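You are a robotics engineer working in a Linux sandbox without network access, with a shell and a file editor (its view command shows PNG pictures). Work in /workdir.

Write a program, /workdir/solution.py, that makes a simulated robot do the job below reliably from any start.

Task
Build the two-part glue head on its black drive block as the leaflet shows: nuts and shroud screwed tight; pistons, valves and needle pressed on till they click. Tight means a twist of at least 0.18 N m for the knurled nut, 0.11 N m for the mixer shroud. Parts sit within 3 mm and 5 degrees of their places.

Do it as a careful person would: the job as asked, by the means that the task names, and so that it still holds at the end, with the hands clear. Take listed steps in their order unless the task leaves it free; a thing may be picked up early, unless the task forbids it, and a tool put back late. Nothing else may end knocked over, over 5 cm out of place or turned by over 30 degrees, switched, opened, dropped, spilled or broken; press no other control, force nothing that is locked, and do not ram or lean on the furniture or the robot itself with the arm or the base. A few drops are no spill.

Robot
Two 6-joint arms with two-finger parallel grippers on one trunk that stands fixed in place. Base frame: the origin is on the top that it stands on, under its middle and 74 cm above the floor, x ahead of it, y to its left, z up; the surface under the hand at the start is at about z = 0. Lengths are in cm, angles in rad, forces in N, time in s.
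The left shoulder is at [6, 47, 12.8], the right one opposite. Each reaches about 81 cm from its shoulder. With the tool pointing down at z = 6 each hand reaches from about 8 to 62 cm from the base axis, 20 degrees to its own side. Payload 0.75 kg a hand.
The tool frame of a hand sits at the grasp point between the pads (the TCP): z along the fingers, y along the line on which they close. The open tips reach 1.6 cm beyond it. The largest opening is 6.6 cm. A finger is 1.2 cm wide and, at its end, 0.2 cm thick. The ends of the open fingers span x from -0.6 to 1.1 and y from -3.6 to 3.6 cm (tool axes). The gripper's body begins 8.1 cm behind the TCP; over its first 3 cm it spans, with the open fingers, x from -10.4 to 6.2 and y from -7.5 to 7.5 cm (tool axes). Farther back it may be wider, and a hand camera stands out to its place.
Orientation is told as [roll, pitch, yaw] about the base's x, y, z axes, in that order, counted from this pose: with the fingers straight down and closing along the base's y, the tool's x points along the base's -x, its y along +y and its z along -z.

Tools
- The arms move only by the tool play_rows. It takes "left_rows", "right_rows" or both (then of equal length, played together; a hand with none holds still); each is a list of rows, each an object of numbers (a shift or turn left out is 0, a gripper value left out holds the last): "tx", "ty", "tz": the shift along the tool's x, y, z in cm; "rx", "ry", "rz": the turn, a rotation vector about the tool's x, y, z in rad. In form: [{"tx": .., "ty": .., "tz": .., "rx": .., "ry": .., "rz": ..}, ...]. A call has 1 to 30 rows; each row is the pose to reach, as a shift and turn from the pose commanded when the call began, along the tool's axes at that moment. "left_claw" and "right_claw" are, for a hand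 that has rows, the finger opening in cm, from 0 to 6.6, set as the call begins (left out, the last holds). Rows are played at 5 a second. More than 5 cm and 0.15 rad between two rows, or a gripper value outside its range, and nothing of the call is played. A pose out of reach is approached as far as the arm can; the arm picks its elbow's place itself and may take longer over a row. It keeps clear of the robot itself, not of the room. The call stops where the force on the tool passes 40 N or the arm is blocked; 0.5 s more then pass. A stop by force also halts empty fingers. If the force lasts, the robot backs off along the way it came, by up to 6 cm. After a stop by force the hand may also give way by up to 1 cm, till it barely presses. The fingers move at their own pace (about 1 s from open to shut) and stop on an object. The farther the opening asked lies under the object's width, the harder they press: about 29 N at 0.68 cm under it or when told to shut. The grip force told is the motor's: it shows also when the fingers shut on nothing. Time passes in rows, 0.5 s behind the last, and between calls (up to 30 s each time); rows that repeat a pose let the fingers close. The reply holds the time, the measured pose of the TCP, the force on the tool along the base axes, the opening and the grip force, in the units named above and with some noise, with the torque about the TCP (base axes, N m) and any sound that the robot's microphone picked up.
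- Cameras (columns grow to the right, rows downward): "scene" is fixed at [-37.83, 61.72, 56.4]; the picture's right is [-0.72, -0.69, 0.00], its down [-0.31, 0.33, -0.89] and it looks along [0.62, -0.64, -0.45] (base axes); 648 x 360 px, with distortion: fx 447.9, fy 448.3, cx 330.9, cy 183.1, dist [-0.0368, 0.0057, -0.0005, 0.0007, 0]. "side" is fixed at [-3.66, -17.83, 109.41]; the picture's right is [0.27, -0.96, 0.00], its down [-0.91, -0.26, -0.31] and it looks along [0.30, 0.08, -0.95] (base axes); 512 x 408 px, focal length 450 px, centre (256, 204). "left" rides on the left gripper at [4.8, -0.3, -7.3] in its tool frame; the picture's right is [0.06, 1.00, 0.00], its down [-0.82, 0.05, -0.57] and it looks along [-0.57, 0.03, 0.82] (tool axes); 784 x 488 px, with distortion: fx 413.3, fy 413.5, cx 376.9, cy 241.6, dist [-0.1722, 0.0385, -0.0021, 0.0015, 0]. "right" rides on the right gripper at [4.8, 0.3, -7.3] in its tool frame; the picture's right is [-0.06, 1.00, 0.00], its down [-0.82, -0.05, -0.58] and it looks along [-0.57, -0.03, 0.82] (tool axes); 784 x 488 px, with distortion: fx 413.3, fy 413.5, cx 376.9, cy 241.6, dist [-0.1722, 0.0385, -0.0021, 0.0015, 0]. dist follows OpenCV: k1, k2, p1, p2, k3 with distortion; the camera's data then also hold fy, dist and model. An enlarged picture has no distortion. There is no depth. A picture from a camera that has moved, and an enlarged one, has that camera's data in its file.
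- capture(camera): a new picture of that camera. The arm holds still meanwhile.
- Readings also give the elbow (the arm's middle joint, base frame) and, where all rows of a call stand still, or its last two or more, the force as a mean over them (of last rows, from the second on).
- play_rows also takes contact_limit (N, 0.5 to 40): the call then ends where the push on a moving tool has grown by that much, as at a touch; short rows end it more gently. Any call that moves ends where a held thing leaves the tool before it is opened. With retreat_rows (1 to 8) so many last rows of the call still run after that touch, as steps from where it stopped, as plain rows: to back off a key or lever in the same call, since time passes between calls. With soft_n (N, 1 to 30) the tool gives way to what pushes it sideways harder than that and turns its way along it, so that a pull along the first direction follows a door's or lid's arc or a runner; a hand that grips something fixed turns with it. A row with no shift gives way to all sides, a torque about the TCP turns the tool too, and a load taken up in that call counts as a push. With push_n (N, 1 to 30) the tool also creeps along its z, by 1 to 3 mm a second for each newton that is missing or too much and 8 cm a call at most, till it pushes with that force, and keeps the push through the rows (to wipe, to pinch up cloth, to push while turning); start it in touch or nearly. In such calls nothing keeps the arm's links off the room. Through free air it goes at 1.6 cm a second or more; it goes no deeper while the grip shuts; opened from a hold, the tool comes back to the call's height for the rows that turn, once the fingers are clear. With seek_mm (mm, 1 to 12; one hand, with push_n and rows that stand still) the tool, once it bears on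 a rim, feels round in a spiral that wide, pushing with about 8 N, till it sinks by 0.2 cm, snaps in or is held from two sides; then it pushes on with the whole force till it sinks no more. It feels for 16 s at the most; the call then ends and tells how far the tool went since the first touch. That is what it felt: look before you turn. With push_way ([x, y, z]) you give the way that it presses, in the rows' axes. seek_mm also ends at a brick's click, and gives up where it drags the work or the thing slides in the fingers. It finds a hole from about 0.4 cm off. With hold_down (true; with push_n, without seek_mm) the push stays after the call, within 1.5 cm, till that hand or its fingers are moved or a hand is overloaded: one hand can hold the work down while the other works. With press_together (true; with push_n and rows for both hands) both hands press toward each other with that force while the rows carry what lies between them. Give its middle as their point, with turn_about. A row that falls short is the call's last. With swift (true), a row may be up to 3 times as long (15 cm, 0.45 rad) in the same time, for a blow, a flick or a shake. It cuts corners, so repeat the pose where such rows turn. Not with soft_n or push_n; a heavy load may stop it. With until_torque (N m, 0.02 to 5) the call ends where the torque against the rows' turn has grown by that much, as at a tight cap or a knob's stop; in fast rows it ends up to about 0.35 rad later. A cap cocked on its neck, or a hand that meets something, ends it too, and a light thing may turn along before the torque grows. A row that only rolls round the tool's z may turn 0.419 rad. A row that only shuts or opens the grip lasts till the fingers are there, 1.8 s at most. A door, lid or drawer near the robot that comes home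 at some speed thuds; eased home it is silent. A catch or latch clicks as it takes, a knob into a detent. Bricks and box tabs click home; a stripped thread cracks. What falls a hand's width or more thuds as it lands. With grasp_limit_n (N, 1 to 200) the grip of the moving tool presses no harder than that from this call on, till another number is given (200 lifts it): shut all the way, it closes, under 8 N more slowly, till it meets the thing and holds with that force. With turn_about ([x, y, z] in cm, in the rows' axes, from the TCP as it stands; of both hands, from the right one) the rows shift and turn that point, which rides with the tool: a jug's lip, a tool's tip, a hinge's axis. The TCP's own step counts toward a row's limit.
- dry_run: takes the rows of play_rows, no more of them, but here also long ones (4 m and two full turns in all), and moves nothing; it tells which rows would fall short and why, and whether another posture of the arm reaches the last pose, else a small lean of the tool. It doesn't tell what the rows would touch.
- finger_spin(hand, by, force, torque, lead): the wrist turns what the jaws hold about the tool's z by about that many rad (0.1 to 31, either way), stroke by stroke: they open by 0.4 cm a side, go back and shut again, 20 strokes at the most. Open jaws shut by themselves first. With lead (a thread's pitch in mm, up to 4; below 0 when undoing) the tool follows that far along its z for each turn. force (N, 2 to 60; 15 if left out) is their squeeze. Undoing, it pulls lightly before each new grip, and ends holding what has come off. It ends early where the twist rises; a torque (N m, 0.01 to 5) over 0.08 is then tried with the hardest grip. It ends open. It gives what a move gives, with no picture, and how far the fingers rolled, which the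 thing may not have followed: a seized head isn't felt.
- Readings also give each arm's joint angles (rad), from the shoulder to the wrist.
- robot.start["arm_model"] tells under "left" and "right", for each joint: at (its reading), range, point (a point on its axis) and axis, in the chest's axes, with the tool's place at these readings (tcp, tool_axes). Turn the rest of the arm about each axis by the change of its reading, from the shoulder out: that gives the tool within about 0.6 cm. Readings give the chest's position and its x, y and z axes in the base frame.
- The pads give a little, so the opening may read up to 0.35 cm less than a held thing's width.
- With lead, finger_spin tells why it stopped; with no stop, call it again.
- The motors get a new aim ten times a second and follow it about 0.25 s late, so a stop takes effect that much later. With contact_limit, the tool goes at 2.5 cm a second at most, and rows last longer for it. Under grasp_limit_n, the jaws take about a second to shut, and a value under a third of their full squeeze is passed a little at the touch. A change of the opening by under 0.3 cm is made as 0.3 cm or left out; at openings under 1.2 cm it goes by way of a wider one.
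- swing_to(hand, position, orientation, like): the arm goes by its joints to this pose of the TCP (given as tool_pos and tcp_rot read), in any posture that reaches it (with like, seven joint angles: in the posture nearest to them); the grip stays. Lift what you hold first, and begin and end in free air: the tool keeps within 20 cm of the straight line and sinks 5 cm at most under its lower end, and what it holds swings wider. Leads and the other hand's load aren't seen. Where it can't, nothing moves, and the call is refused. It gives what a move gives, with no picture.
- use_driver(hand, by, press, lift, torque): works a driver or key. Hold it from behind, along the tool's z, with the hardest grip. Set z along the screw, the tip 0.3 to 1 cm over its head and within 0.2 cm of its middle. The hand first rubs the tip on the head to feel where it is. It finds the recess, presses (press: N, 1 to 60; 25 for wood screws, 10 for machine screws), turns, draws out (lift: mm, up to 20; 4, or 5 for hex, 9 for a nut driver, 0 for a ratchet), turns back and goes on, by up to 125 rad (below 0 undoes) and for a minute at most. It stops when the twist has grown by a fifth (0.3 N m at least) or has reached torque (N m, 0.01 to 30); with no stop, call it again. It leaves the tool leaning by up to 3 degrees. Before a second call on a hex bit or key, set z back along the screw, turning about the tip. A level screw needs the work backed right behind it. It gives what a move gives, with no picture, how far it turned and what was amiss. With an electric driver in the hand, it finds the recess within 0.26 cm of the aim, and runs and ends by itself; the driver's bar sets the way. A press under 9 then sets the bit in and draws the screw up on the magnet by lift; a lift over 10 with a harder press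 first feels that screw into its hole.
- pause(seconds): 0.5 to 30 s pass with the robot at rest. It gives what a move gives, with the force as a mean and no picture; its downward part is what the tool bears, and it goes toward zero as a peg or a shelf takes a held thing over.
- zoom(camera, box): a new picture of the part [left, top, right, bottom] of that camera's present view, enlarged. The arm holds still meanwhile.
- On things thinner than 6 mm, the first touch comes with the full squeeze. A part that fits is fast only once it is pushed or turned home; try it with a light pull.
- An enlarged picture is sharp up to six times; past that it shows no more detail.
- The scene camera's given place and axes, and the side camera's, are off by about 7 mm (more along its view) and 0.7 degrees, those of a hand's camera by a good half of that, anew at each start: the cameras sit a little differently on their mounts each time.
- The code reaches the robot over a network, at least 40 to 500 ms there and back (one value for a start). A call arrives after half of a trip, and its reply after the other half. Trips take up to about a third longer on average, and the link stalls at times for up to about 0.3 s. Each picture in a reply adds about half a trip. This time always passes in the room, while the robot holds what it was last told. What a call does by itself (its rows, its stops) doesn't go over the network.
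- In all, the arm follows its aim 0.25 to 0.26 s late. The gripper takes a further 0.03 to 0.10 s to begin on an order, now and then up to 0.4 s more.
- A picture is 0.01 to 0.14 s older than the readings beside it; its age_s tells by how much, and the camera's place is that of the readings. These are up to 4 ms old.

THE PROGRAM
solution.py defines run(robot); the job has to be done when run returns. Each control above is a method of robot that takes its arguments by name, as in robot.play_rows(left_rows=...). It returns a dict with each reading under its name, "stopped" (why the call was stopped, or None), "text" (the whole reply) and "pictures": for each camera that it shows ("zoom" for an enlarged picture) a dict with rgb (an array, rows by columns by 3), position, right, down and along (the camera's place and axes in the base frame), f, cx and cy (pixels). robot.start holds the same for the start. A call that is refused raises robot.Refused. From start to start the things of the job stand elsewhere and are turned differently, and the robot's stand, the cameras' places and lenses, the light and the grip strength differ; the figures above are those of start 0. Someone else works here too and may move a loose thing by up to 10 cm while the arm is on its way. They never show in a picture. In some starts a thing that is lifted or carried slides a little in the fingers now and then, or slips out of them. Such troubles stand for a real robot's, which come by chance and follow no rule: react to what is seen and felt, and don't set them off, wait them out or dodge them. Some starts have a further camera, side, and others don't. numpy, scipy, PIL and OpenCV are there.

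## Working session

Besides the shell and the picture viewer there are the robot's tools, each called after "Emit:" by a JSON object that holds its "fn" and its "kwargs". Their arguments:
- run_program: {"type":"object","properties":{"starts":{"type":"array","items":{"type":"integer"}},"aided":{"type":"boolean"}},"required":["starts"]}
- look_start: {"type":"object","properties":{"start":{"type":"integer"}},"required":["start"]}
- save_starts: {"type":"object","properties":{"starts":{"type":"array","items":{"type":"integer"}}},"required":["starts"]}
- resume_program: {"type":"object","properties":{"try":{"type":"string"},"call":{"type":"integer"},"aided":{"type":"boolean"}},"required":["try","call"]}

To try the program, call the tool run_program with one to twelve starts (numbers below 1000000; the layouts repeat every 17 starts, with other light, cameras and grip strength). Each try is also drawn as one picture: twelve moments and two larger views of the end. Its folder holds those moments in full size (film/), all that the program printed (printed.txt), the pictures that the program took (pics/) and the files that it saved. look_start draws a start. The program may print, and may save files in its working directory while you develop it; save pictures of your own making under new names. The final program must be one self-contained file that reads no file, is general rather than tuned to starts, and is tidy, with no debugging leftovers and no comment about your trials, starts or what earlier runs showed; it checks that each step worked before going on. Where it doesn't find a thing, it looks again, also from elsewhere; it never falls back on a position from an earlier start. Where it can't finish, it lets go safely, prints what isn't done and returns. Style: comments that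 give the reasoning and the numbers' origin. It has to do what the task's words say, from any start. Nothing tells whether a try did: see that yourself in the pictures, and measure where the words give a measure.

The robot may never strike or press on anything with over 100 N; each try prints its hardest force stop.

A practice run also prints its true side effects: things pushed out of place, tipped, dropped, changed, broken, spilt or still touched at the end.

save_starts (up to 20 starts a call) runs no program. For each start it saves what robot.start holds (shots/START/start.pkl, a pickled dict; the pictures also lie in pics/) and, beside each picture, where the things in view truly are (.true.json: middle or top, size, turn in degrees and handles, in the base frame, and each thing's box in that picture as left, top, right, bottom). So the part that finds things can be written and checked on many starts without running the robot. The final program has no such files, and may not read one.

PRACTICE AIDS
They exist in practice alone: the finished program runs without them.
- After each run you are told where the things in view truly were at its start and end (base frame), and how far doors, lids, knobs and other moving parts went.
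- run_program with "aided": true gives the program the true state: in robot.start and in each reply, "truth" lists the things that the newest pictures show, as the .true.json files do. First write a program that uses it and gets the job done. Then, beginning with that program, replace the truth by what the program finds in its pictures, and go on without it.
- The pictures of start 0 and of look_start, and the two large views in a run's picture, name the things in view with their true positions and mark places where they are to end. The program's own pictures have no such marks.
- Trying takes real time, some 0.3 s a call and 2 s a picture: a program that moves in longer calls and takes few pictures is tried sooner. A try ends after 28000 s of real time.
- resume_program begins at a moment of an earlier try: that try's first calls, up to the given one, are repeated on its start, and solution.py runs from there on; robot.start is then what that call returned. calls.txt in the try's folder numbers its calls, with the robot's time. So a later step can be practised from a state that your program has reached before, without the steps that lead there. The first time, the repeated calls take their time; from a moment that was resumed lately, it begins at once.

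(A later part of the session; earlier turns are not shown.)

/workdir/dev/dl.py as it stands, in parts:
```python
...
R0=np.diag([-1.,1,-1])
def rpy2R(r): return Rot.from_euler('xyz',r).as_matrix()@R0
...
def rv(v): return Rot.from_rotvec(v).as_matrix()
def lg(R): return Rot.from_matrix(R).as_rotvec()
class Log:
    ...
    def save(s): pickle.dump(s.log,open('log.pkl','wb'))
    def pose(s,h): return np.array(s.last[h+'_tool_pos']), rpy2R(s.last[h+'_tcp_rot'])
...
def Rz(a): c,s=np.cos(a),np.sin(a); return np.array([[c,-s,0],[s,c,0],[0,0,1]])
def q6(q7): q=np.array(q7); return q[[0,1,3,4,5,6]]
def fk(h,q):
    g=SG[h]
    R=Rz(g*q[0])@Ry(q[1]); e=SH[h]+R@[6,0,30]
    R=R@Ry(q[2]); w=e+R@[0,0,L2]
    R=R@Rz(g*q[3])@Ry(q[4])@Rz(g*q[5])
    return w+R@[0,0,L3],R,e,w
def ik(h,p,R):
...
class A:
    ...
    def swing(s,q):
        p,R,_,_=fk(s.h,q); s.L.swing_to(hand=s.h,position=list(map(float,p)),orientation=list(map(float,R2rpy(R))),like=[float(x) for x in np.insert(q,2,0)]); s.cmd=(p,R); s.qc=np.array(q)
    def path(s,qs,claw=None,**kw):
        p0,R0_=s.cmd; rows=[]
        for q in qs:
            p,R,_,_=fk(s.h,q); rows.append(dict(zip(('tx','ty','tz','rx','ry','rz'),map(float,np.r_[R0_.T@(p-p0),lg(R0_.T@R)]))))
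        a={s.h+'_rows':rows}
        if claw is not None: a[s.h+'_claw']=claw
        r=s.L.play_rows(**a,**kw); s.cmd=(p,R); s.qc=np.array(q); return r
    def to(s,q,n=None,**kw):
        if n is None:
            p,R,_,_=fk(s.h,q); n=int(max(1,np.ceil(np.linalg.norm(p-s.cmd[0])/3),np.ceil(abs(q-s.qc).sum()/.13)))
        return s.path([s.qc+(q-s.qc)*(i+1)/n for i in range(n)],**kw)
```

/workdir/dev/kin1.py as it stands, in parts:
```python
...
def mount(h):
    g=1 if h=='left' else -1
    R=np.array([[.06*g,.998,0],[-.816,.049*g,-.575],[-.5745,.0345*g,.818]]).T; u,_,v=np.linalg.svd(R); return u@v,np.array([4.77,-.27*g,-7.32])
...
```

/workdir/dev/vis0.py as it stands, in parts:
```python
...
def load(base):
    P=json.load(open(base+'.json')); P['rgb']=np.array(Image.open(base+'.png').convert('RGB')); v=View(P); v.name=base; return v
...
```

Emit:
{"fn": "run_program", "kwargs": {"starts": [0], "aided": true}}

```text
start 0: the program ran to its end; ended at 13 s after 22 calls; force stops 0; side effects: none; picture: runs/011_start0/film.png
truly, at the start (base frame, cm): resin barrel middle [3.7, 22.8, 2.5], turned 87.0 degrees; hardener barrel middle [39.4, -3.7, 2.5], turned 37.0 degrees; manifold middle [31.8, 17.0, 3.0], turned -30.0 degrees; mixer tube middle [20.6, -0.2, 4.2], turned 5.0 degrees; large piston middle [32.2, -3.3, 0.9], turned -14.0 degrees; small piston middle [40.1, -13.2, 0.9], turned 108.0 degrees; knurled nut middle [32.6, 25.5, 1.1], turned 178.0 degrees; check valve middle [12.2, -10.3, 0.7], turned -27.0 degrees; knurled nut middle [36.8, -38.8, 1.1], turned 77.0 degrees; check valve middle [41.3, 3.7, 0.7], turned -66.0 degrees; mixer shroud middle [12.1, -18.7, 1.4], turned -157.0 degrees; dosing needle middle [32.4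, -23.1, 1.4], turned 67.0 degrees; parts box middle [61.7, 38.4, 2.3], turned -87.0 degrees; peg board middle [30.2, -23.2, 0.9], turned -69.0 degrees; push fitting middle [57.1, -45.3, 1.8], turned -94.0 degrees; push fitting middle [57.1, -50.3, 1.8], turned -89.0 degrees
truly, at the end (base frame, cm): resin barrel middle [3.7, 22.8, 2.5], turned 87.0 degrees; hardener barrel middle [39.4, -3.7, 2.5], turned 37.0 degrees; manifold middle [31.8, 17.0, 3.0], turned -30.0 degrees; mixer tube middle [20.6, -0.2, 4.2], turned 5.0 degrees; large piston middle [32.2, -3.3, 0.9], turned -14.0 degrees; small piston middle [40.1, -13.2, 0.9], turned 108.0 degrees; knurled nut middle [32.6, 25.5, 1.1], turned 178.0 degrees; check valve middle [12.2, -10.3, 0.7], turned -27.0 degrees; knurled nut middle [36.8, -38.8, 1.1], turned 77.0 degrees; check valve middle [41.3, 3.7, 0.7], turned -66.0 degrees; mixer shroud middle [12.1, -18.7, 1.4], turned -157.0 degrees; dosing needle middle [32.4, -23.1, 1.4], turned 67.0 degrees; push fitting middle [57.1, -45.3, 1.8], turned -94.0 degrees; peg board middle [30.2, -23.2, 0.9], turned -69.0 degrees; push fitting middle [57.1, -50.3, 1.8], turned -89.0 degrees; push fitting middle [60.8, -44.8, 1.8], turned -85.0 degrees
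would meet the robot's body; short by 1.9 cm and 0.052 rad; no clear posture reaches the last pose from here)
left 1 -1.0 left hand would fall short: row 13,14,15,16,17,18,19,20,21,22,23,24,25,26,27,28,29 (row 13: the arm would meet the robot's body; short by 1.7 cm and 0.087 rad; no clear posture reaches the last pose from here; it does with the tool turned by [-0.122,-0.017,0.227] rad about the base axes)
left -1 -0.4 left hand would fall short: row 11,12,13,14,15,16,17,18,19,20,21,22,23,24,25,26,27,28,29 (row 11: the arm would meet the robot's body; short by 1.7 cm and 0.052 rad; no clear posture reaches the last pose from here)
left -1 -1.0 left hand would fall short: row 11,12,13,14,15,16,17,18,19,20,21,22,23,24,25,26,27,28,29 (row 11: the arm would meet the robot's body; short by 1.5 cm and 0.087 rad; no clear posture reaches the last pose from here; it does with the tool turned by [0.122,-0.017,-0.227] rad about the base axes)
left 1.3 ok [1.3, -0.398, 0.0, 1.913, 0.0, 1.203, 0.002]
left 1.5 it found no way there; nothing moved
left 1.7 it found no way there; nothing moved
left 1.9 it found no way there; nothing moved
left 2.2 it found no way there; nothing moved
right 1 -0.4 right hand would fall short: row 13,14,15,16,17,18,19,20,21,22,23,24,25,26,27,28,29 (row 13: the arm would meet the robot's body; short by 1.9 cm and 0.052 rad; no clear posture reaches the last pose from here)
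right 1 -1.0 right hand would fall short: row 13,14,15,16,17,18,19,20,21,22,23,24,25,26,27,28,29 (row 13: the arm would meet the robot's body; short by 1.4 cm and 0.07 rad; no clear posture reaches the last pose from here; it does with the tool turned by [0.122,-0.017,-0.227] rad about the base axes)
right -1 -0.4 right hand would fall short: row 11,12,13,14,15,16,17,18,19,20,21,22,23,24,25,26,27,28,29 (row 11: the arm would meet the robot's body; short by 1.7 cm and 0.052 rad; no clear posture reaches the last pose from here)
right -1 -1.0 right hand would fall short: row 11,12,13,14,15,16,17,18,19,20,21,22,23,24,25,26,27,28,29 (row 11: the arm would meet the robot's body; short by 1.0 cm and 0.052 rad; no clear posture reaches the last pose from here; it does with the tool turned by [0.122,0.017,-0.227] rad about the base axes)
right 1.3 ok [1.3, -0.38, 0.0, 1.902, 0.0, 1.204, 0.003]
right 1.5 it found no way there; nothing moved
right 1.7 it found no way there; nothing moved
right 1.9 it found no way there; nothing moved
right 2.2 it found no way there; nothing moved
```

```bash
cd /workdir
python3 - <<'E'
import pickle,sys,re; sys.path.insert(0,'dev')
from dl import *
from kin1 import mount
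np.set_printoptions(precision=4,suppress=True,linewidth=200)
L=pickle.load(open('runs/005_start1/log.pkl','rb')); last={}
k=0
for n,a,d in L:
    last.update(d)
    if n=='capture':
        h=a['camera']; P=d['pictures'][h]; Rm,tm=mount(h)
        Rc=np.array([P['right'],P['down'],P['along']]).T; R=rpy2R(last[h+'_tcp_rot']); p=np.array(last[h+'_tool_pos'])
        qj=q6(last[h+'_joint angles']); pj,Rj,_,_=fk(h,qj)
        if k<2: print(P)
        print(h,R.T@(P['position']-p),lg(Rm.T@R.T@Rc)*1e3,'| fk-read',pj-p,lg(Rj@R.T)*1e3); k+=1
print(L[3][2]['text'])
E
```

```text
{'position': array([24.67, 12.64, 23.54]), 'right': array([ 0.998 ,  0.0622, -0.0051]), 'down': array([ 0.0545, -0.8279,  0.5582]), 'along': array([ 0.0304, -0.5574, -0.8297]), 'f': 413.3, 'cx': 376.9, 'cy': 241.6, 'fy': 413.5, 'dist': array([-0.1722,  0.0385, -0.0021,  0.0015,  0.    ]), 'model': 'radial', 'age_s': 0.035}
left [ 4.7704 -0.1983 -7.3298] [ 1.5695 -0.891  -1.0137] | fk-read [ 0.0082 -0.0116 -0.0186] [ 1.576   1.6143 -2.3968]
{'position': array([20.59,  8.34, 27.39]), 'right': array([0.8638, 0.5036, 0.0143]), 'down': array([ 0.4598, -0.7996,  0.3863]), 'along': array([ 0.206 , -0.3271, -0.9223]), 'f': 413.3, 'cx': 376.9, 'cy': 241.6, 'fy': 413.5, 'dist': array([-0.1722,  0.0385, -0.0021,  0.0015,  0.    ]), 'model': 'radial', 'age_s': 0.02}
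left [ 4.749  -0.199  -7.3227] [ 0.9021 -0.5149 -0.0572] | fk-read [0.0578 0.0037 0.0298] [-0.8249 -0.4744 -1.5981]
left [ 4.748  -0.2701 -7.3575] [ 0.4916 -0.9432 -1.2231] | fk-read [ 0.0415 -0.0139  0.0132] [-2.8227  0.0257 -0.1621]
left [ 4.7079 -0.3161 -7.3641] [ 0.7485  0.6473 -0.4434] | fk-read [-0.016  -0.0295 -0.0522] [ 0.2611  1.417  -2.484 ]
left [ 4.7946 -0.2117 -7.3231] [ 1.0908 -0.0471 -1.7035] | fk-read [-0.0113 -0.0348 -0.0583] [ 1.7567 -0.0163 -0.6413]
left [ 4.7273 -0.2517 -7.314 ] [ 0.658   1.8242 -1.2037] | fk-read [-0.0175 -0.0176 -0.0153] [1.2657 0.1612 0.6297]
left [ 4.7485 -0.2279 -7.3304] [ 0.3499  0.0943 -0.8652] | fk-read [ 0.0313 -0.0443  0.0244] [-0.3906 -0.1426 -0.83  ]
left [ 4.7004 -0.2539 -7.2827] [ 0.5798  0.8637 -0.9149] | fk-read [-0.0041 -0.0654 -0.0212] [ 0.2058  0.0477 -1.394 ]
left [ 4.8291 -0.2459 -7.3291] [ 0.0069 -1.314  -0.3486] | fk-read [-0.0181 -0.0441 -0.0452] [ 1.132  -0.8456 -2.4984]
left [ 4.7187 -0.2478 -7.3108] [ 0.8153  0.1904 -1.1422] | fk-read [-0.0302 -0.0809 -0.0038] [-1.685   0.6636 -1.7779]
right [ 4.7902  0.2925 -7.2875] [ 0.1376  1.0155 -0.4572] | fk-read [-0.0251  0.0251 -0.0372] [-1.2233  0.9519  0.8598]
right [ 4.7669  0.29   -7.3356] [ 0.8234  1.9282 -1.3457] | fk-read [ 0.0178  0.0463 -0.0202] [-0.7712  0.8104  1.5522]
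right [ 4.761   0.2667 -7.317 ] [ 0.4969  1.626  -2.8906] | fk-read [-0.0054  0.027  -0.0134] [0.4097 1.2277 3.3387]
right [ 4.7959  0.2823 -7.3122] [ 1.563   0.4271 -2.2653] | fk-read [-0.017   0.0459 -0.0615] [-0.3725  2.0151  2.6688]
right [ 4.7786  0.2716 -7.3392] [-0.1721  0.9072 -1.2952] | fk-read [0.0249 0.0223 0.0084] [-0.7234  0.0499  1.3578]
right [ 4.7658  0.322  -7.3356] [ 0.3063  1.8141 -0.6657] | fk-read [ 0.036   0.0537 -0.017 ] [-0.2943  0.2578  0.6894]
right [ 4.765   0.3061 -7.3351] [ 0.7573  0.3601 -0.4669] | fk-read [0.0736 0.0363 0.065 ] [ 0.3785 -0.752  -2.4718]
right [ 4.7804  0.2785 -7.3173] [ 0.2939  2.6588 -0.6817] | fk-read [-0.0193  0.0106 -0.0117] [-0.5978  0.8737  2.5039]
right [ 4.7549  0.2573 -7.3087] [-0.3334  0.2604 -1.6109] | fk-read [-0.0245  0.0893 -0.0079] [ 1.5274 -0.5829  1.2366]
right [ 4.7719  0.2933 -7.3155] [0.8109 0.6218 0.1742] | fk-read [-0.005   0.0384 -0.0017] [-1.5845 -0.2524  0.8952]
taken
```

```bash
cd /workdir; cat > solution.py <<'E'
import sys,re; sys.path.insert(0,'/workdir/dev')
from dl import *
np.set_printoptions(precision=2,suppress=True,linewidth=160)
def run(robot):
    L=Log(robot); rec=[]; rng=np.random.default_rng(2)
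    try:
        L.swing_to(hand='left',position=[28,50,30],orientation=[0,0,0]); L.swing_to(hand='right',position=[28,-50,30],orientation=[0,0,0])
        for h in ('left','right'):
            g=1 if h=='left' else -1
            a=A(L,h); a.swing(ik(h,[28,40*g,28],R0)[0])
            for i in range(14):
                while True:
                    p=np.array([rng.uniform(16,27),g*rng.uniform(-4,35),rng.uniform(18,28)]); R=rv(np.r_[rng.normal(0,.4,2),0])@Rz(rng.uniform(-1.5,1.5)-g)@R0
                    s=[q for q in ik(h,p,R) if .3<q[4]<2 and abs(q[3])<1.3 and q[0]<1.25 and abs(q[5])<2.5]
                    if s and (p+R@[-11,0,-10])[2]>18 and fk(h,s[0])[3][0]<33: break
                q=s[0]; sg=rng.choice([-1,1],6)
                for k,t in enumerate((q,q+sg*.04,q,None)):
                    prev=a.qc.copy()
                    if t is None: r=L.pause(seconds=2)
                    else: r=a.to(t)
                    rec.append((h,k,prev,a.qc.copy(),dict(L.last),r['text']))
    finally: L.save(); pickle.dump(rec,open('rec.pkl','wb'))
E
```

```text
(no output)
```

Emit:
{"fn": "run_program", "kwargs": {"starts": [2,4,5], "aided": true}}

```text
start 2: the program crashed; ended at 184 s after 73 calls; force stops 0; side effects: none; picture: runs/012_start2/film.png
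truly, at the start (base frame, cm): resin barrel middle [22.4, 39.5, 2.5], turned -178.0 degrees; hardener barrel middle [23.4, -16.4, 2.5], turned 121.0 degrees; manifold middle [29.1, 19.8, 3.0], turned -92.0 degrees; mixer tube middle [13.0, -18.7, 3.4], turned -12.0 degrees; large piston middle [12.3, 36.8, 0.9], turned -11.0 degrees; small piston middle [14.4, 23.5, 0.9], turned -82.0 degrees; knurled nut middle [0.4, 26.7, 1.1], turned 15.0 degrees; check valve middle [23.3, -24.5, 0.7], turned 109.0 degrees; knurled nut middle [6.0, -31.6, 1.1], turned 118.0 degrees; check valve middle [13.6, 8.4, 0.7], turned -157.0 degrees; mixer shroud middle [26.7, 0.4, 1.4], turned 71.0 degrees; dosing needle middle [33.0, -2.0, 0.6], turned -102.0 degrees; push fitting middle [52.1, -45.3, 1.8], turned -89.0 degrees; push fitting middle [52.1, -50.4, 1.8], turned -92.0 degrees; leaflet middle [49.0, 9.8, 13.3], turned -97.0 degrees; push fitting middle [52.1, -40.3, 1.8], turned -94.0 degrees
truly, at the end (base frame, cm): resin barrel middle [22.4, 39.5, 2.5], turned -178.0 degrees; hardener barrel middle [23.4, -16.4, 2.5], turned 121.0 degrees; manifold middle [29.1, 19.8, 3.0], turned -92.0 degrees; mixer tube middle [13.0, -18.7, 3.4], turned -12.0 degrees; large piston middle [12.3, 36.8, 0.9], turned -11.0 degrees; small piston middle [14.4, 23.5, 0.9], turned -82.0 degrees; knurled nut middle [0.4, 26.7, 1.1], turned 15.0 degrees; check valve middle [23.3, -24.5, 0.7], turned 109.0 degrees; knurled nut middle [6.0, -31.6, 1.1], turned 118.0 degrees; check valve middle [13.6, 8.4, 0.7], turned -157.0 degrees; mixer shroud middle [26.7, 0.4, 1.4], turned 71.0 degrees; dosing needle middle [33.0, -2.0, 0.6], turned -102.0 degrees; peg board middle [30.0, -19.5, 0.9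], turned -90.0 degrees; leaflet middle [49.0, 9.8, 13.3], turned -97.0 degrees; push fitting middle [52.1, -40.3, 1.8], turned -94.0 degrees; push fitting middle [52.1, -45.3, 1.8], turned -89.0 degrees
Traceback (most recent call last):
  File "solution.py", line 20, in run
    else: r=a.to(t)
            ~~~~^^^
  File "/workdir/dev/dl.py", line 97, in to
    return s.path([s.qc+(q-s.qc)*(i+1)/n for i in range(n)],**kw)
           ~~~~~~^^^^^^^^^^^^^^^^^^^^^^^^^^^^^^^^^^^^^^^^^^^^^^^^
  File "/workdir/dev/dl.py", line 93, in path
    r=s.L.play_rows(**a,**kw); s.cmd=(p,R); s.qc=np.array(q); return r
  File "/workdir/dev/dl.py", line 19, in f
    r=getattr(s.r,n)(**k)
Refused: the rows must be a list of 1 to 30 entries

start 4: the program crashed; ended at 172 s after 73 calls; force stops 0; side effects: none; picture: runs/012_start4/film.png
truly, at the start (base frame, cm): resin barrel middle [14.7, 23.2, 2.5], turned -98.0 degrees; hardener barrel middle [35.7, -9.9, 2.5], turned -3.0 degrees; manifold middle [36.4, 20.8, 3.0], turned 93.0 degrees; mixer tube middle [13.2, -3.6, 3.4], turned -24.0 degrees; large piston middle [15.8, -10.7, 0.9], turned -21.0 degrees; small piston middle [36.9, 4.9, 0.9], turned -120.0 degrees; knurled nut middle [23.9, 21.2, 1.1], turned 89.0 degrees; check valve middle [32.2, -4.3, 0.7], turned 101.0 degrees; knurled nut middle [5.3, -13.4, 1.1], turned 160.0 degrees; check valve middle [44.8, -30.6, 0.7], turned 162.0 degrees; mixer shroud middle [27.5, -37.4, 1.4], turned 2.0 degrees; dosing needle middle [39.5, -31.5, 0.6], turned -131.0 degrees; peg board middle [35.0, -24.5, 0.9], turned -90.0 degrees; leaflet middle [53.7, -2.7, 13.3], turned -85.0 degrees
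truly, at the end (base frame, cm): resin barrel middle [14.7, 23.2, 2.5], turned -98.0 degrees; hardener barrel middle [35.7, -9.9, 2.5], turned -3.0 degrees; manifold middle [36.4, 20.8, 3.0], turned 93.0 degrees; mixer tube middle [13.2, -3.6, 3.4], turned -24.0 degrees; large piston middle [15.8, -10.7, 0.9], turned -21.0 degrees; small piston middle [36.9, 4.9, 0.9], turned -120.0 degrees; knurled nut middle [23.9, 21.2, 1.1], turned 89.0 degrees; check valve middle [32.2, -4.3, 0.7], turned 101.0 degrees; knurled nut middle [5.3, -13.4, 1.1], turned 160.0 degrees; check valve middle [44.8, -30.6, 0.7], turned 162.0 degrees; mixer shroud middle [27.5, -37.4, 1.4], turned 2.0 degrees; dosing needle middle [39.5, -31.5, 0.6], turned -131.0 degrees; peg board middle [35.0, -24.5, 0.9], turned -90.0 degrees; push fitting middle [57.1, -45.3, 1.8], turned -94.0 degrees; leaflet middle [53.7, -2.7, 13.3], turned -85.0 degrees; push fitting middle [57.1, -50.3, 1.8], turned -89.0 degrees
Traceback (most recent call last):
  File "solution.py", line 20, in run
    else: r=a.to(t)
            ~~~~^^^
  File "/workdir/dev/dl.py", line 97, in to
    return s.path([s.qc+(q-s.qc)*(i+1)/n for i in range(n)],**kw)
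           ~~~~~~^^^^^^^^^^^^^^^^^^^^^^^^^^^^^^^^^^^^^^^^^^^^^^^^
  File "/workdir/dev/dl.py", line 93, in path
    r=s.L.play_rows(**a,**kw); s.cmd=(p,R); s.qc=np.array(q); return r
  File "/workdir/dev/dl.py", line 19, in f
    r=getattr(s.r,n)(**k)
Refused: the rows must be a list of 1 to 30 entries

start 5: the program crashed; ended at 162 s after 73 calls; force stops 0; side effects: none; picture: runs/012_start5/film.png
truly, at the start (base frame, cm): resin barrel middle [5.9, 21.3, 2.5], turned 38.0 degrees; hardener barrel middle [12.2, -18.4, 2.5], turned 14.0 degrees; manifold middle [26.8, 34.4, 3.0], turned -75.0 degrees; mixer tube middle [34.5, 27.4, 3.4], turned 147.0 degrees; large piston middle [15.5, 8.2, 0.9], turned -49.0 degrees; small piston middle [33.5, -7.2, 0.9], turned -23.0 degrees; knurled nut middle [32.7, 21.8, 1.1], turned 138.0 degrees; check valve middle [13.5, 1.0, 0.7], turned -47.0 degrees; knurled nut middle [33.2, -19.4, 1.1], turned -28.0 degrees; check valve middle [18.2, -5.7, 0.7], turned 118.0 degrees; mixer shroud middle [30.9, -28.2, 1.4], turned 23.0 degrees; dosing needle middle [35.1, 10.5, 0.6], turned 42.0 degrees; push fitting middle [57.1, -45.4, 1.8], turned -92.0 degrees; push fitting middle [57.1, -40.3, 1.8], turned -89.0 degrees; push fitting middle [57.1, -35.3, 1.8], turned -94.0 degrees; spare fitting bin middle [59.0, -40.0, 3.5], turned -88.0 degrees
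truly, at the end (base frame, cm): resin barrel middle [5.9, 21.3, 2.5], turned 38.0 degrees; hardener barrel middle [12.2, -18.4, 2.5], turned 14.0 degrees; manifold middle [26.8, 34.4, 3.0], turned -75.0 degrees; mixer tube middle [34.5, 27.4, 3.4], turned 147.0 degrees; large piston middle [15.5, 8.2, 0.9], turned -49.0 degrees; small piston middle [33.5, -7.2, 0.9], turned -23.0 degrees; knurled nut middle [32.7, 21.8, 1.1], turned 138.0 degrees; check valve middle [13.5, 1.0, 0.7], turned -47.0 degrees; knurled nut middle [33.2, -19.4, 1.1], turned -28.0 degrees; check valve middle [18.2, -5.7, 0.7], turned 118.0 degrees; mixer shroud middle [30.9, -28.2, 1.4], turned 23.0 degrees; dosing needle middle [35.1, 10.5, 0.6], turned 42.0 degrees; peg board middle [26.2, -17.1, 0.9], turned -92.0 degrees; push fitting middle [57.1, -35.3, 1.8], turned -94.0 degrees; push fitting middle [57.1, -40.3, 1.8], turned -89.0 degrees; push fitting middle [57.1, -45.4, 1.8], turned -92.0 degrees
Traceback (most recent call last):
  File "solution.py", line 20, in run
    else: r=a.to(t)
            ~~~~^^^
  File "/workdir/dev/dl.py", line 97, in to
    return s.path([s.qc+(q-s.qc)*(i+1)/n for i in range(n)],**kw)
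           ~~~~~~^^^^^^^^^^^^^^^^^^^^^^^^^^^^^^^^^^^^^^^^^^^^^^^^
  File "/workdir/dev/dl.py", line 93, in path
    r=s.L.play_rows(**a,**kw); s.cmd=(p,R); s.qc=np.array(q); return r
  File "/workdir/dev/dl.py", line 19, in f
    r=getattr(s.r,n)(**k)
Refused: the rows must be a list of 1 to 30 entries
```

```bash
cd /workdir; ls runs; ls -la --time-style=full-iso runs/012*/rec.pkl runs/012*/calls.txt; python3 -c "
import pickle,glob
for f in sorted(glob.glob('runs/012*/log.pkl')):
    L=pickle.load(open(f,'rb')); print(sum(d.get('wall',0) for _,_,d in L),len(L),L[-1][2]['clock'])"
```

```text
002_start0
003_start1
004_start1
005_start1
006_start1
007_start1
008_start1
009_start1
009_start3
010_start1
011_start0
012_start2
012_start4
012_start5
-rw-r--r-- 1 agent agent    1390 1970-01-01 00:00:00.000000000 +0000 runs/012_start2/calls.txt
-rw-r--r-- 1 agent agent 3897046 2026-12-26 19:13:40.997515802 +0000 runs/012_start2/rec.pkl
-rw-r--r-- 1 agent agent    1387 1970-01-01 00:00:00.000000000 +0000 runs/012_start4/calls.txt
-rw-r--r-- 1 agent agent 3894666 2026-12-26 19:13:28.536327995 +0000 runs/012_start4/rec.pkl
-rw-r--r-- 1 agent agent    1384 1970-01-01 00:00:00.000000000 +0000 runs/012_start5/calls.txt
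-rw-r--r-- 1 agent agent 3896267 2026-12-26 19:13:23.287914408 +0000 runs/012_start5/rec.pkl
156.7572124004364 73 183.3
143.1096270084381 73 171.3
137.9900312423706 73 162.1
```

```bash
cd /workdir; cat > dev/fric.py <<'E'
import pickle,sys,glob; sys.path.insert(0,'/workdir/dev')
from dl import *
np.set_printoptions(precision=2,suppress=True,linewidth=200)
def jac(h,q):
    p,R,_,_=fk(h,q); J=np.zeros((6,6))
    for i in range(6):
        d=np.zeros(6); d[i]=1e-5; p2,R2,_,_=fk(h,q+d); J[:,i]=np.r_[p2-p,lg(R2@R.T)]/1e-5
    return J
def qest(h,r):
    q=q6(r[h+'_joint angles']); p,R,_,_=fk(h,q); J=jac(h,q)
    A=np.vstack([np.eye(6)/.0006,J[:3]/.01,J[3:]/.001]); b=np.r_[np.zeros(6),(r[h+'_tool_pos']-p)/.01,lg(rpy2R(r[h+'_tcp_rot'])@R.T)/.001]
    return q+np.linalg.lstsq(A,b,rcond=None)[0]
def grav(h,q):
    """regressors: gravity torque of point masses at elbow, wrist, tcp, tool x"""
    def U(q):
        p,R,e,w=fk(h,q); return np.array([e[2],w[2],p[2]-w[2],R[2,0]*20])/100
    return np.array([(U(q+1e-5*d)-U(q))/1e-5 for d in np.eye(6)])
if __name__=='__main__':
  for f in sorted(glob.glob('runs/012*/rec.pkl')):
    rec=[r for r in pickle.load(open(f,'rb')) if r[0]=='left']; h='left'
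    Q=np.array([qest(h,r[4]) for r in rec]); C=np.array([r[3] for r in rec]); K=np.array([r[1] for r in rec]); S=np.sign(C-np.array([r[2] for r in rec]))
    E=(C-Q)*1e3; G=np.array([grav(h,q) for q in Q])
    T=np.array([jac(h,q).T@np.r_[np.array(r[4][h+'_contact_force'])/100,r[4][h+'_torque']] for q,r in zip(Q,rec)])
    print(f,[r[5][:100] for r in rec if 'reach' in r[5]])
    for j in range(6):
        m=(K==1)|(K==2); m0=K==0
        g=G[:,j][:,abs(G[:,j]).max(0)>1e-3]
        X=np.c_[S[:,j],np.ones(len(S)),g]; x=np.linalg.lstsq(X[m],E[m,j],rcond=None)[0]; r=E[:,j]-X@x
        half=(E[K==1,j]-E[K==2,j])*S[K==1,j]/2
        dT=(T[K==1,j]-T[K==2,j])*S[K==1,j]/2
        cr=(E[K==3,j]-E[K==2,j])*S[K==2,j]
        print(j,x,'rms %.2f big %.2f'%(r[m].std(),r[m0].std()),'half %.2f+-%.2f'%(half.mean(),half.std()),'K %.0f'%(dT.mean()/half.mean()*1e3),'T %.2f'%dT.mean(),'creep %.2f'%cr.mean(), 'corr half~sag %.2f'%np.corrcoef(half,abs(E[K==1,j]+E[K==2,j]))[0,1])
E
python3 dev/fric.py
```

```text
runs/012_start2/rec.pkl []
0 [2.11 0.68] rms 2.64 big 2.36 half 2.11+-1.60 K -121 T -0.25 creep -0.19 corr half~sag 0.37
1 [ 10.32  12.85 -31.84  84.86  30.22  -5.54] rms 3.13 big 4.26 half 10.27+-2.66 K -79 T -0.81 creep -1.03 corr half~sag 0.58
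2 [   7.28  -58.51 -180.38  -20.79    6.76] rms 4.02 big 4.34 half 7.12+-2.29 K -201 T -1.43 creep -1.64 corr half~sag -0.09
3 [ 4.05  0.04 34.47 -8.02] rms 1.67 big 2.49 half 4.12+-1.29 K -34 T -0.14 creep -1.12 corr half~sag -0.48
4 [ 3.96 -2.51 28.47  1.14] rms 2.72 big 3.78 half 4.03+-1.86 K -61 T -0.25 creep -1.92 corr half~sag 0.24
5 [ 2.69  2.2  -9.48] rms 4.24 big 2.80 half 2.69+-2.46 K -14 T -0.04 creep -0.75 corr half~sag 0.57
runs/012_start4/rec.pkl []
0 [1.44 1.4 ] rms 3.24 big 2.30 half 1.44+-2.01 K -189 T -0.27 creep -0.06 corr half~sag -0.14
1 [   9.16   58.19 -201.15  248.77    9.76   18.26] rms 3.72 big 4.98 half 9.14+-2.64 K -95 T -0.87 creep -1.44 corr half~sag 0.32
2 [   9.59 -124.62 -411.82    0.9    -3.  ] rms 5.81 big 4.98 half 9.40+-3.42 K -207 T -1.94 creep -1.82 corr half~sag 0.15
3 [ 4.17  0.41 48.1  -9.64] rms 2.92 big 2.31 half 4.27+-2.56 K -32 T -0.14 creep -1.22 corr half~sag 0.05
4 [ 3.96 -3.64 14.69  3.85] rms 4.35 big 4.09 half 4.00+-2.52 K -45 T -0.18 creep -0.79 corr half~sag -0.08
5 [  2.34   2.29 -21.23] rms 5.21 big 3.91 half 2.33+-4.04 K -12 T -0.03 creep -0.07 corr half~sag -0.52
runs/012_start5/rec.pkl []
0 [ 2.3  -0.05] rms 3.22 big 1.99 half 2.30+-2.08 K -137 T -0.32 creep -0.72 corr half~sag 0.09
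1 [   9.57   51.86 -134.6   208.77   27.78  -12.55] rms 3.52 big 3.99 half 9.51+-2.76 K -88 T -0.83 creep -1.18 corr half~sag 0.56
2 [   7.87  -57.63 -170.79  -13.8    12.46] rms 4.11 big 3.22 half 7.73+-2.47 K -220 T -1.70 creep -2.15 corr half~sag 0.14
3 [  3.01   0.1   38.52 -14.12] rms 2.38 big 2.66 half 3.09+-1.62 K -47 T -0.15 creep -0.96 corr half~sag 0.20
4 [  3.46   1.13  37.18 -22.16] rms 2.22 big 3.76 half 3.52+-1.72 K -74 T -0.26 creep -0.74 corr half~sag -0.11
5 [3.56 0.24 0.16] rms 4.78 big 3.27 half 3.56+-2.75 K -9 T -0.03 creep -0.83 corr half~sag -0.02
```

```bash
cd /workdir; python3 - <<'E'
import sys; sys.path.insert(0,'dev')
from fric import *
np.set_printoptions(precision=1,suppress=True,linewidth=200)
for f in ('runs/012_start4/rec.pkl',):
    rec=[r for r in pickle.load(open(f,'rb')) if r[0]=='left']; h='left'
    Q=np.array([qest(h,r[4]) for r in rec]); C=np.array([r[3] for r in rec]); K=np.array([r[1] for r in rec]); S=np.sign(C-np.array([r[2] for r in rec]))
    E=(C-Q)*1e3; G=np.array([grav(h,q) for q in Q]); m=K<3; Rs=np.zeros_like(E)
    for j in range(6):
        X=np.c_[S[:,j],np.ones(len(S)),G[:,j,2]*(j>0),G[:,j,1]*(j==1)]; x=np.linalg.lstsq(X[m],E[m,j],rcond=None)[0]; Rs[:,j]=E[:,j]-X@x; print(x)
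    for i in np.flatnonzero(m)[:30]:
        d=jac(h,Q[i])@Rs[i]; print(K[i],Rs[i],'mm',d[:3]/100,'mrad',d[3:],'step',(fk(h,C[i])[0]-fk(h,rec[i][2])[0]), 'q4 %.2f'%Q[i,4])
    print(np.corrcoef(Rs[m].T).round(1))
E
```

```text
[1.7 1.1 0.  0. ]
[ 9.1 -0.9 15.5 39.9]
[ 8.4 -3.9  4.8  0. ]
[ 3.9 -0.4 47.9  0. ]
[ 3.5 -2.3 29.   0. ]
[2.9 1.5 0.  0. ]
0 [-1.2  5.1 -5.3  3.3  4.8 -2.3] mm [ 0.8 -0.8  0.6] mrad [-3.6  2.5 -2.9] step [ -9.1 -32.4  -1.9] q4 1.32
1 [ 3.1  1.4 -1.2  0.9 -2.9 -5.1] mm [-0.5 -1.  -0.1] mrad [-3.6 -4.1 -2.1] step [-3.   1.2 -0.3] q4 1.36
2 [ 4.   6.9 -6.5 -0.3 -4.4 -0.6] mm [ 0.6 -2.3 -0.8] mrad [ 0.3 -2.3 -0.4] step [ 3.  -1.2  0.3] q4 1.33
0 [ 3.9 -2.3 -0.7 -3.4  3.4  1.8] mm [-0.8  0.1  1. ] mrad [ 1.  -3.  -2.1] step [ 4.4 10.3 -6.6] q4 1.17
1 [  1.6   7.2 -10.8  -1.2   7.4   3.1] mm [ 0.6 -1.7  1. ] mrad [3.2 0.2 2.7] step [-0.1  1.9 -2.9] q4 1.20
2 [-7.5  5.2 -5.9  5.5 -0.3 -9. ] mm [ 1.9 -0.8  0. ] mrad [-0.4  3.7 -0.1] step [ 0.1 -1.9  2.9] q4 1.17
0 [-2.1  8.2 -7.3 -2.2  5.6 -0.3] mm [ 1.6 -0.2 -1.7] mrad [6.8 0.2 1.4] step [ -2.9 -14.6   2. ] q4 1.82
1 [ 0.4 -8.8  4.7 -0.2 -4.4  3.1] mm [-0.3  0.5  2.7] mrad [-7.5 -3.   3.3] step [-2.6 -0.6  0.7] q4 1.79
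2 [-0.9 -4.7 15.8  0.6 -8.  -3.9] mm [-0.2  1.3 -2.3] mrad [ 2.2  2.1 -2.1] step [ 2.6  0.6 -0.7] q4 1.83
0 [ -2.5   2.9 -10.4  -0.7   9.8   0.2] mm [1.2 0.2 2.1] mrad [ 1.7  1.  -0.2] step [ 5.  17.8  0.6] q4 1.71
1 [  3.4   4.7 -12.9  -4.7   4.8   1.7] mm [ 1.3 -1.4  1.8] mrad [ 1.6 -5.6 -3.6] step [ 1.4 -0.6  2.5] q4 1.67
2 [-1.   0.3  1.3  1.5 -1.4 -3.2] mm [ 0.1 -0.  -0.4] mrad [-2.   1.  -1.6] step [-1.4  0.6 -2.5] q4 1.71
0 [-1.5  2.6  1.4  4.6 -3.1 -1.6] mm [ 0.1 -0.6 -1.7] mrad [-0.8  5.1 -1.2] step [-0.2 -5.7  2.9] q4 1.97
1 [-2.5 -3.1 -3.7  3.3  2.1 -0.4] mm [0.1 0.4 1.9] mrad [-5.7  1.1  2.5] step [1.  2.8 0.9] q4 2.01
2 [ 0.3  7.2 -4.3  2.4  1.8  3.4] mm [-0.  -1.3 -1.6] mrad [3.  2.7 3.1] step [-1.  -2.8 -0.9] q4 1.98
0 [-4.8 -3.9  0.9  1.7  4.2  0.2] mm [-0.5  1.4  1. ] mrad [-0.7  1.9  4. ] step [-4.1 15.6  1.4] q4 1.96
1 [-2.8 -4.9  2.7 -0.1  1.  -4.2] mm [-0.6  1.2  0.5] mrad [-2.3 -0.7 -1.2] step [ 1.4  0.9 -2.2] q4 1.92
2 [-1.  -0.5  1.9 -0.3  0.2 -2.1] mm [-0.2  0.5 -0.3] mrad [ 0.3  1.2 -1. ] step [-1.4 -0.9  2.2] q4 1.95
0 [ 3.3  2.7 -4.8 -6.2 -0.2  8.3] mm [-0.3 -1.3  0.6] mrad [-0.4 -1.1  2.1] step [ -3.1 -27.9  -2.3] q4 0.75
1 [ 2.2 -4.3 -1.9 -6.9  1.4  5.6] mm [-0.3  0.4  2.3] mrad [-2.3 -4.5  0.9] step [1.9 1.  2.9] q4 0.78
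2 [ 3.9  2.4  4.5 -0.4 -4.8  3.5] mm [-1.4 -0.5 -2.4] mrad [ 2.2  2.5 -0. ] step [-1.9 -1.  -2.9] q4 0.75
0 [-0.6 -4.8  7.7 -1.2 -1.7 -1.7] mm [-0.1  1.7 -0.7] mrad [ 2.1 -0.7 -1.4] step [ 4.9 12.6  3.3] q4 1.58
1 [ 0.7 -5.5 11.7  0.  -6.   1.1] mm [-0.8  1.4 -1.6] mrad [ 0.2  0.  -1. ] step [ 0.2  1.3 -2.9] q4 1.62
2 [ 5.7 -1.7  6.8 -0.7 -8.7  7.7] mm [-1.5 -1.3 -1.4] mrad [-4.9 -2.2 -0.5] step [-0.2 -1.3  2.9] q4 1.59
0 [ 1.2 -0.2  1.7 -1.7  0.2  3.6] mm [-0.3  0.3 -0.4] mrad [ 1.3 -0.6  1.9] step [ 0.8  2.  -9. ] q4 1.17
1 [ 4.7 -0.3  4.3 -3.9  0.4  6.9] mm [-1.3  0.3 -1.3] mrad [ 3.4 -0.4  1.3] step [ 2.4 -0.3  3.2] q4 1.13
2 [ 0.8 -1.6  2.9  0.2  0.2  1.4] mm [-0.6  0.6 -0.4] mrad [0.9 0.9 0.6] step [-2.4  0.3 -3.2] q4 1.17
0 [ 0.   2.8 -0.4 -0.1 -2.  -3.6] mm [ 0.3 -0.5 -0.6] mrad [ 0.8 -2.  -2.5] step [-5.3 -4.5  2.6] q4 0.78
1 [-1.1 -0.1 -6.2 -6.1  9.6  3.4] mm [0.8 0.6 1.3] mrad [ 5.  -1.6  0.8] step [ 2.   0.3 -0.4] q4 0.80
2 [ -8.3  -0.3   0.8   8.7   3.6 -19.7] mm [ 1.4  1.2 -0.3] mrad [ 1.8 -1.7 -6.7] step [-2.  -0.3  0.4] q4 0.77
[[ 1.  -0.   0.1 -0.6 -0.3  0.8]
 [-0.   1.  -0.7  0.1  0.3 -0.1]
 [ 0.1 -0.7  1.   0.1 -0.8  0.1]
 [-0.6  0.1  0.1  1.  -0.1 -0.7]
 [-0.3  0.3 -0.8 -0.1  1.  -0.1]
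 [ 0.8 -0.1  0.1 -0.7 -0.1  1. ]]
```

```bash
cd /workdir; python3 - <<'E'
import sys; sys.path.insert(0,'dev')
from fric import *
np.set_printoptions(precision=2,suppress=True,linewidth=200)
for run in ('006','007'):
    L=pickle.load(open(f'runs/{run}_start1/log.pkl','rb')); last=dict(L[0][2]); k=0
    print(run,len(L))
    for n,a,d in L[1:]:
        old=dict(last); last.update(d)
        if n=='play_rows':
            h='left' if 'left_rows' in a else 'right'; r=a[h+'_rows'][-1]; v=np.array([r.get(x,0) for x in ('tx','ty','tz','rx','ry','rz')])
            R=rpy2R(old[h+'_tcp_rot']); k+=1
            if k<34: print(h[0],len(a[h+'_rows']),'cmd',R@v[:3],'rot',v[3:]*1e3,'moved',np.array(last[h+'_tool_pos'])-old[h+'_tool_pos'],'dq',(qest(h,last)-qest(h,old))*1e3)
E
```

```text
006 2
007 52
```

```bash
cd /workdir; python3 - <<'E'
import sys; sys.path.insert(0,'dev')
from fric import *
np.set_printoptions(precision=2,suppress=True,linewidth=200)
for run in ('008','009'):
    L=pickle.load(open(f'runs/{run}_start1/log.pkl','rb')); last=dict(L[0][2]); k=0
    print(run,len(L),[n for n,_,_ in L][:8])
    if run=='009': continue
    for n,a,d in L[1:]:
        old=dict(last); last.update(d)
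        if n=='play_rows':
            h='left' if 'left_rows' in a else 'right'; r=a[h+'_rows'][-1]; v=np.array([r.get(x,0) for x in ('tx','ty','tz','rx','ry','rz')])
            R=rpy2R(old[h+'_tcp_rot']); k+=1
            if k<44: print(h[0],len(a[h+'_rows']),'cmd',R@v[:3],'rot',v[3:]*1e3,'moved',np.array(last[h+'_tool_pos'])-old[h+'_tool_pos'],'dq',(qest(h,last)-qest(h,old))*1e3)
E
cat runs/007_start1/printed.txt | head -50; ls runs/007_start1 runs/008_start1
```

```text
008 43 ['start', 'swing_to', 'swing_to', 'play_rows', 'zoom', 'zoom', 'play_rows', 'zoom']
r 6 cmd [0. 0. 0.] rot [0. 0. 0.] moved [0.02 0.03 0.  ] dq [-0.03  1.21 -2.   -0.14  0.09  0.26]
r 6 cmd [0. 0. 0.] rot [0. 0. 0.] moved [-0.01  0.01 -0.06] dq [ 0.46  2.72 -1.36 -0.1   1.82 -0.2 ]
r 6 cmd [0. 0. 0.] rot [0. 0. 0.] moved [0.01 0.01 0.01] dq [ 0.02  0.43 -0.88 -0.21  1.02 -5.  ]
r 6 cmd [0. 0. 0.] rot [0. 0. 0.] moved [ 0.01  0.01 -0.01] dq [ 0.02  0.3  -0.16 -0.2  -0.19 -6.13]
r 6 cmd [0. 0. 0.] rot [0. 0. 0.] moved [-0.02 -0.02 -0.03] dq [ 1.22 -0.55  1.59 -0.9  -1.46  6.99]
r 6 cmd [0. 0. 0.] rot [0. 0. 0.] moved [-0.01 -0.02 -0.01] dq [ 0.09 -0.86  0.9   0.04 -0.31  0.02]
r 6 cmd [0. 0. 0.] rot [0. 0. 0.] moved [ 0.   -0.01  0.01] dq [-0.05 -0.27  0.09 -0.04  0.24 -0.01]
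r 6 cmd [0. 0. 0.] rot [0. 0. 0.] moved [-0.01  0.    0.  ] dq [ 0.16 -0.4   0.65  0.17 -0.39  0.04]
r 6 cmd [0. 0. 0.] rot [0. 0. 0.] moved [ 0.    0.01 -0.02] dq [ 0.86 -0.35  0.58 -0.42 -1.6   0.18]
r 6 cmd [0. 0. 0.] rot [0. 0. 0.] moved [0. 0. 0.] dq [-0.14 -0.15  0.04  0.12 -0.18  0.2 ]
l 6 cmd [0. 0. 0.] rot [0. 0. 0.] moved [-0.01  0.01 -0.04] dq [ 0.12  0.93  0.79  0.14 -0.94  0.01]
l 6 cmd [0. 0. 0.] rot [0. 0. 0.] moved [-0.02 -0.02 -0.06] dq [ 0.11  2.64 -0.16  1.29  0.05 -0.21]
l 6 cmd [0. 0. 0.] rot [0. 0. 0.] moved [-0.02  0.04 -0.02] dq [ 0.46  1.8  -0.07 -0.18  2.58  1.78]
l 6 cmd [0. 0. 0.] rot [0. 0. 0.] moved [ 0.    0.   -0.02] dq [-0.31  0.14  0.52  0.43 -0.53 -0.07]
l 6 cmd [0. 0. 0.] rot [0. 0. 0.] moved [ 0.    0.03 -0.01] dq [-0.13  0.14  0.67 -0.13 -0.18 -0.04]
l 6 cmd [0. 0. 0.] rot [0. 0. 0.] moved [ 0.    0.   -0.02] dq [ 0.    0.35  0.2  -0.01 -0.29 -0.01]
009 87 ['start', 'swing_to', 'swing_to', 'pause', 'pause', 'play_rows', 'play_rows', 'play_rows']
[12.9  8.7 21.5]
it found no way there; nothing moved [12.89814339  8.74354294 21.4676243 ]
[10.1 15.2 18.1]
it found no way there; nothing moved [10.08949706 15.20082389 18.14450959]
[36.3 15.3 18.7]
[23.9  7.7 21. ]
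it found no way there; nothing moved [23.94037056  7.72552758 20.98262303]
[26.4 27.6 14.4]
[34.5 25.6 18.1]
[35.1 36.7 12.2]
[18.  33.6  9.2]
[11.8 28.4  5.8]
[29.4 15.6 10. ]
[38.  13.6 15.5]
[16.8 16.  15.1]
[ 20.9 -14.7  14.5]
[ 28.  -21.8   9.4]
[ 12.5 -10.4  10.4]
it found no way there; nothing moved [ 12.51467967 -10.42771383  10.38821443]
[ 36.3 -28.8  11.9]
[ 29.2 -24.5   7.4]
[ 21.9 -18.8  10.5]
[ 16.  -32.8   5.8]
[ 26.  -18.3  10. ]
runs/007_start1:
calls.txt
film
film.png
log.pkl
pics
printed.txt
solution.py

runs/008_start1:
calls.txt
film
film.png
log.pkl
pics
printed.txt
solution.py
```

```bash
cd /workdir; python3 - <<'E'
import sys; sys.path.insert(0,'dev')
from fric import *
np.set_printoptions(precision=2,suppress=True,linewidth=200)
for run in ('009',):
    L=pickle.load(open(f'runs/{run}_start1/log.pkl','rb')); last=dict(L[0][2]); k=0
    for n,a,d in L[1:]:
        old=dict(last); last.update(d)
        if n=='play_rows':
            h='left' if 'left_rows' in a else 'right'; r=a[h+'_rows'][-1]; v=np.array([r.get(x,0) for x in ('tx','ty','tz','rx','ry','rz')])
            R=rpy2R(old[h+'_tcp_rot']); k+=1
            if k<5: print(h[0],len(a[h+'_rows']),'cmd',R@v[:3],'rot',v[3:]*1e3,'moved',np.array(last[h+'_tool_pos'])-old[h+'_tool_pos'],'dq',(qest(h,last)-qest(h,old))*1e3)
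E
cat > solution.py <<'E'
import sys,re; sys.path.insert(0,'/workdir/dev')
from dl import *
from fric import qest
np.set_printoptions(precision=1,suppress=True,linewidth=160)
def run(robot):
    L=Log(robot); h='right'
    try:
        a=A(L,h); q=ik(h,[24,-25,22],Rz(.9)@R0)[0]; a.swing(q); sg=np.array([1,1,-1,1,1,1.])
        def show(t): e=a.qc-qest(h,L.last); p,R=L.pose(h); print(t,e*1e3,'mm',(a.cmd[0]-p)*10,'mrad',lg(a.cmd[1]@R.T)*1e3)
        a.to(q+sg*.04,n=3); show('first')
        for st,n,hold in ((.002,1,0),(.01,1,0),(.03,6,0),(.03,1,3)):
            for i in range(6):
                t=a.qc+sg*st
                if i==0 and st==.03: a.to(q-sg*.05); t=q
                a.path([a.qc+(t-a.qc)*(k+1)/n for k in range(n)]+[t]*hold); show((st,n,hold))
    finally: L.save()
E
```

```text
r 1 cmd [-0.29 -0.04 -0.3 ] rot [-3.87 12.04 -0.06] moved [-0.09  0.07 -0.21] dq [ 1.55  4.77 -0.1   2.01 -0.11  2.42]
r 1 cmd [-0.29 -0.04 -0.29] rot [-3.77 12.07 -0.04] moved [-0.27  0.07 -0.21] dq [ 3.74  5.07 -0.41  5.29  3.77  3.97]
r 1 cmd [-0.29 -0.04 -0.29] rot [-3.68 12.1  -0.02] moved [-0.4   0.08 -0.1 ] dq [ 8.97  2.14  0.3   0.12  3.44 10.  ]
r 1 cmd [-0.29 -0.04 -0.29] rot [-3.58 12.13 -0.01] moved [-0.25 -0.03 -0.26] dq [1.06 2.56 5.18 9.32 0.34 1.55]
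```

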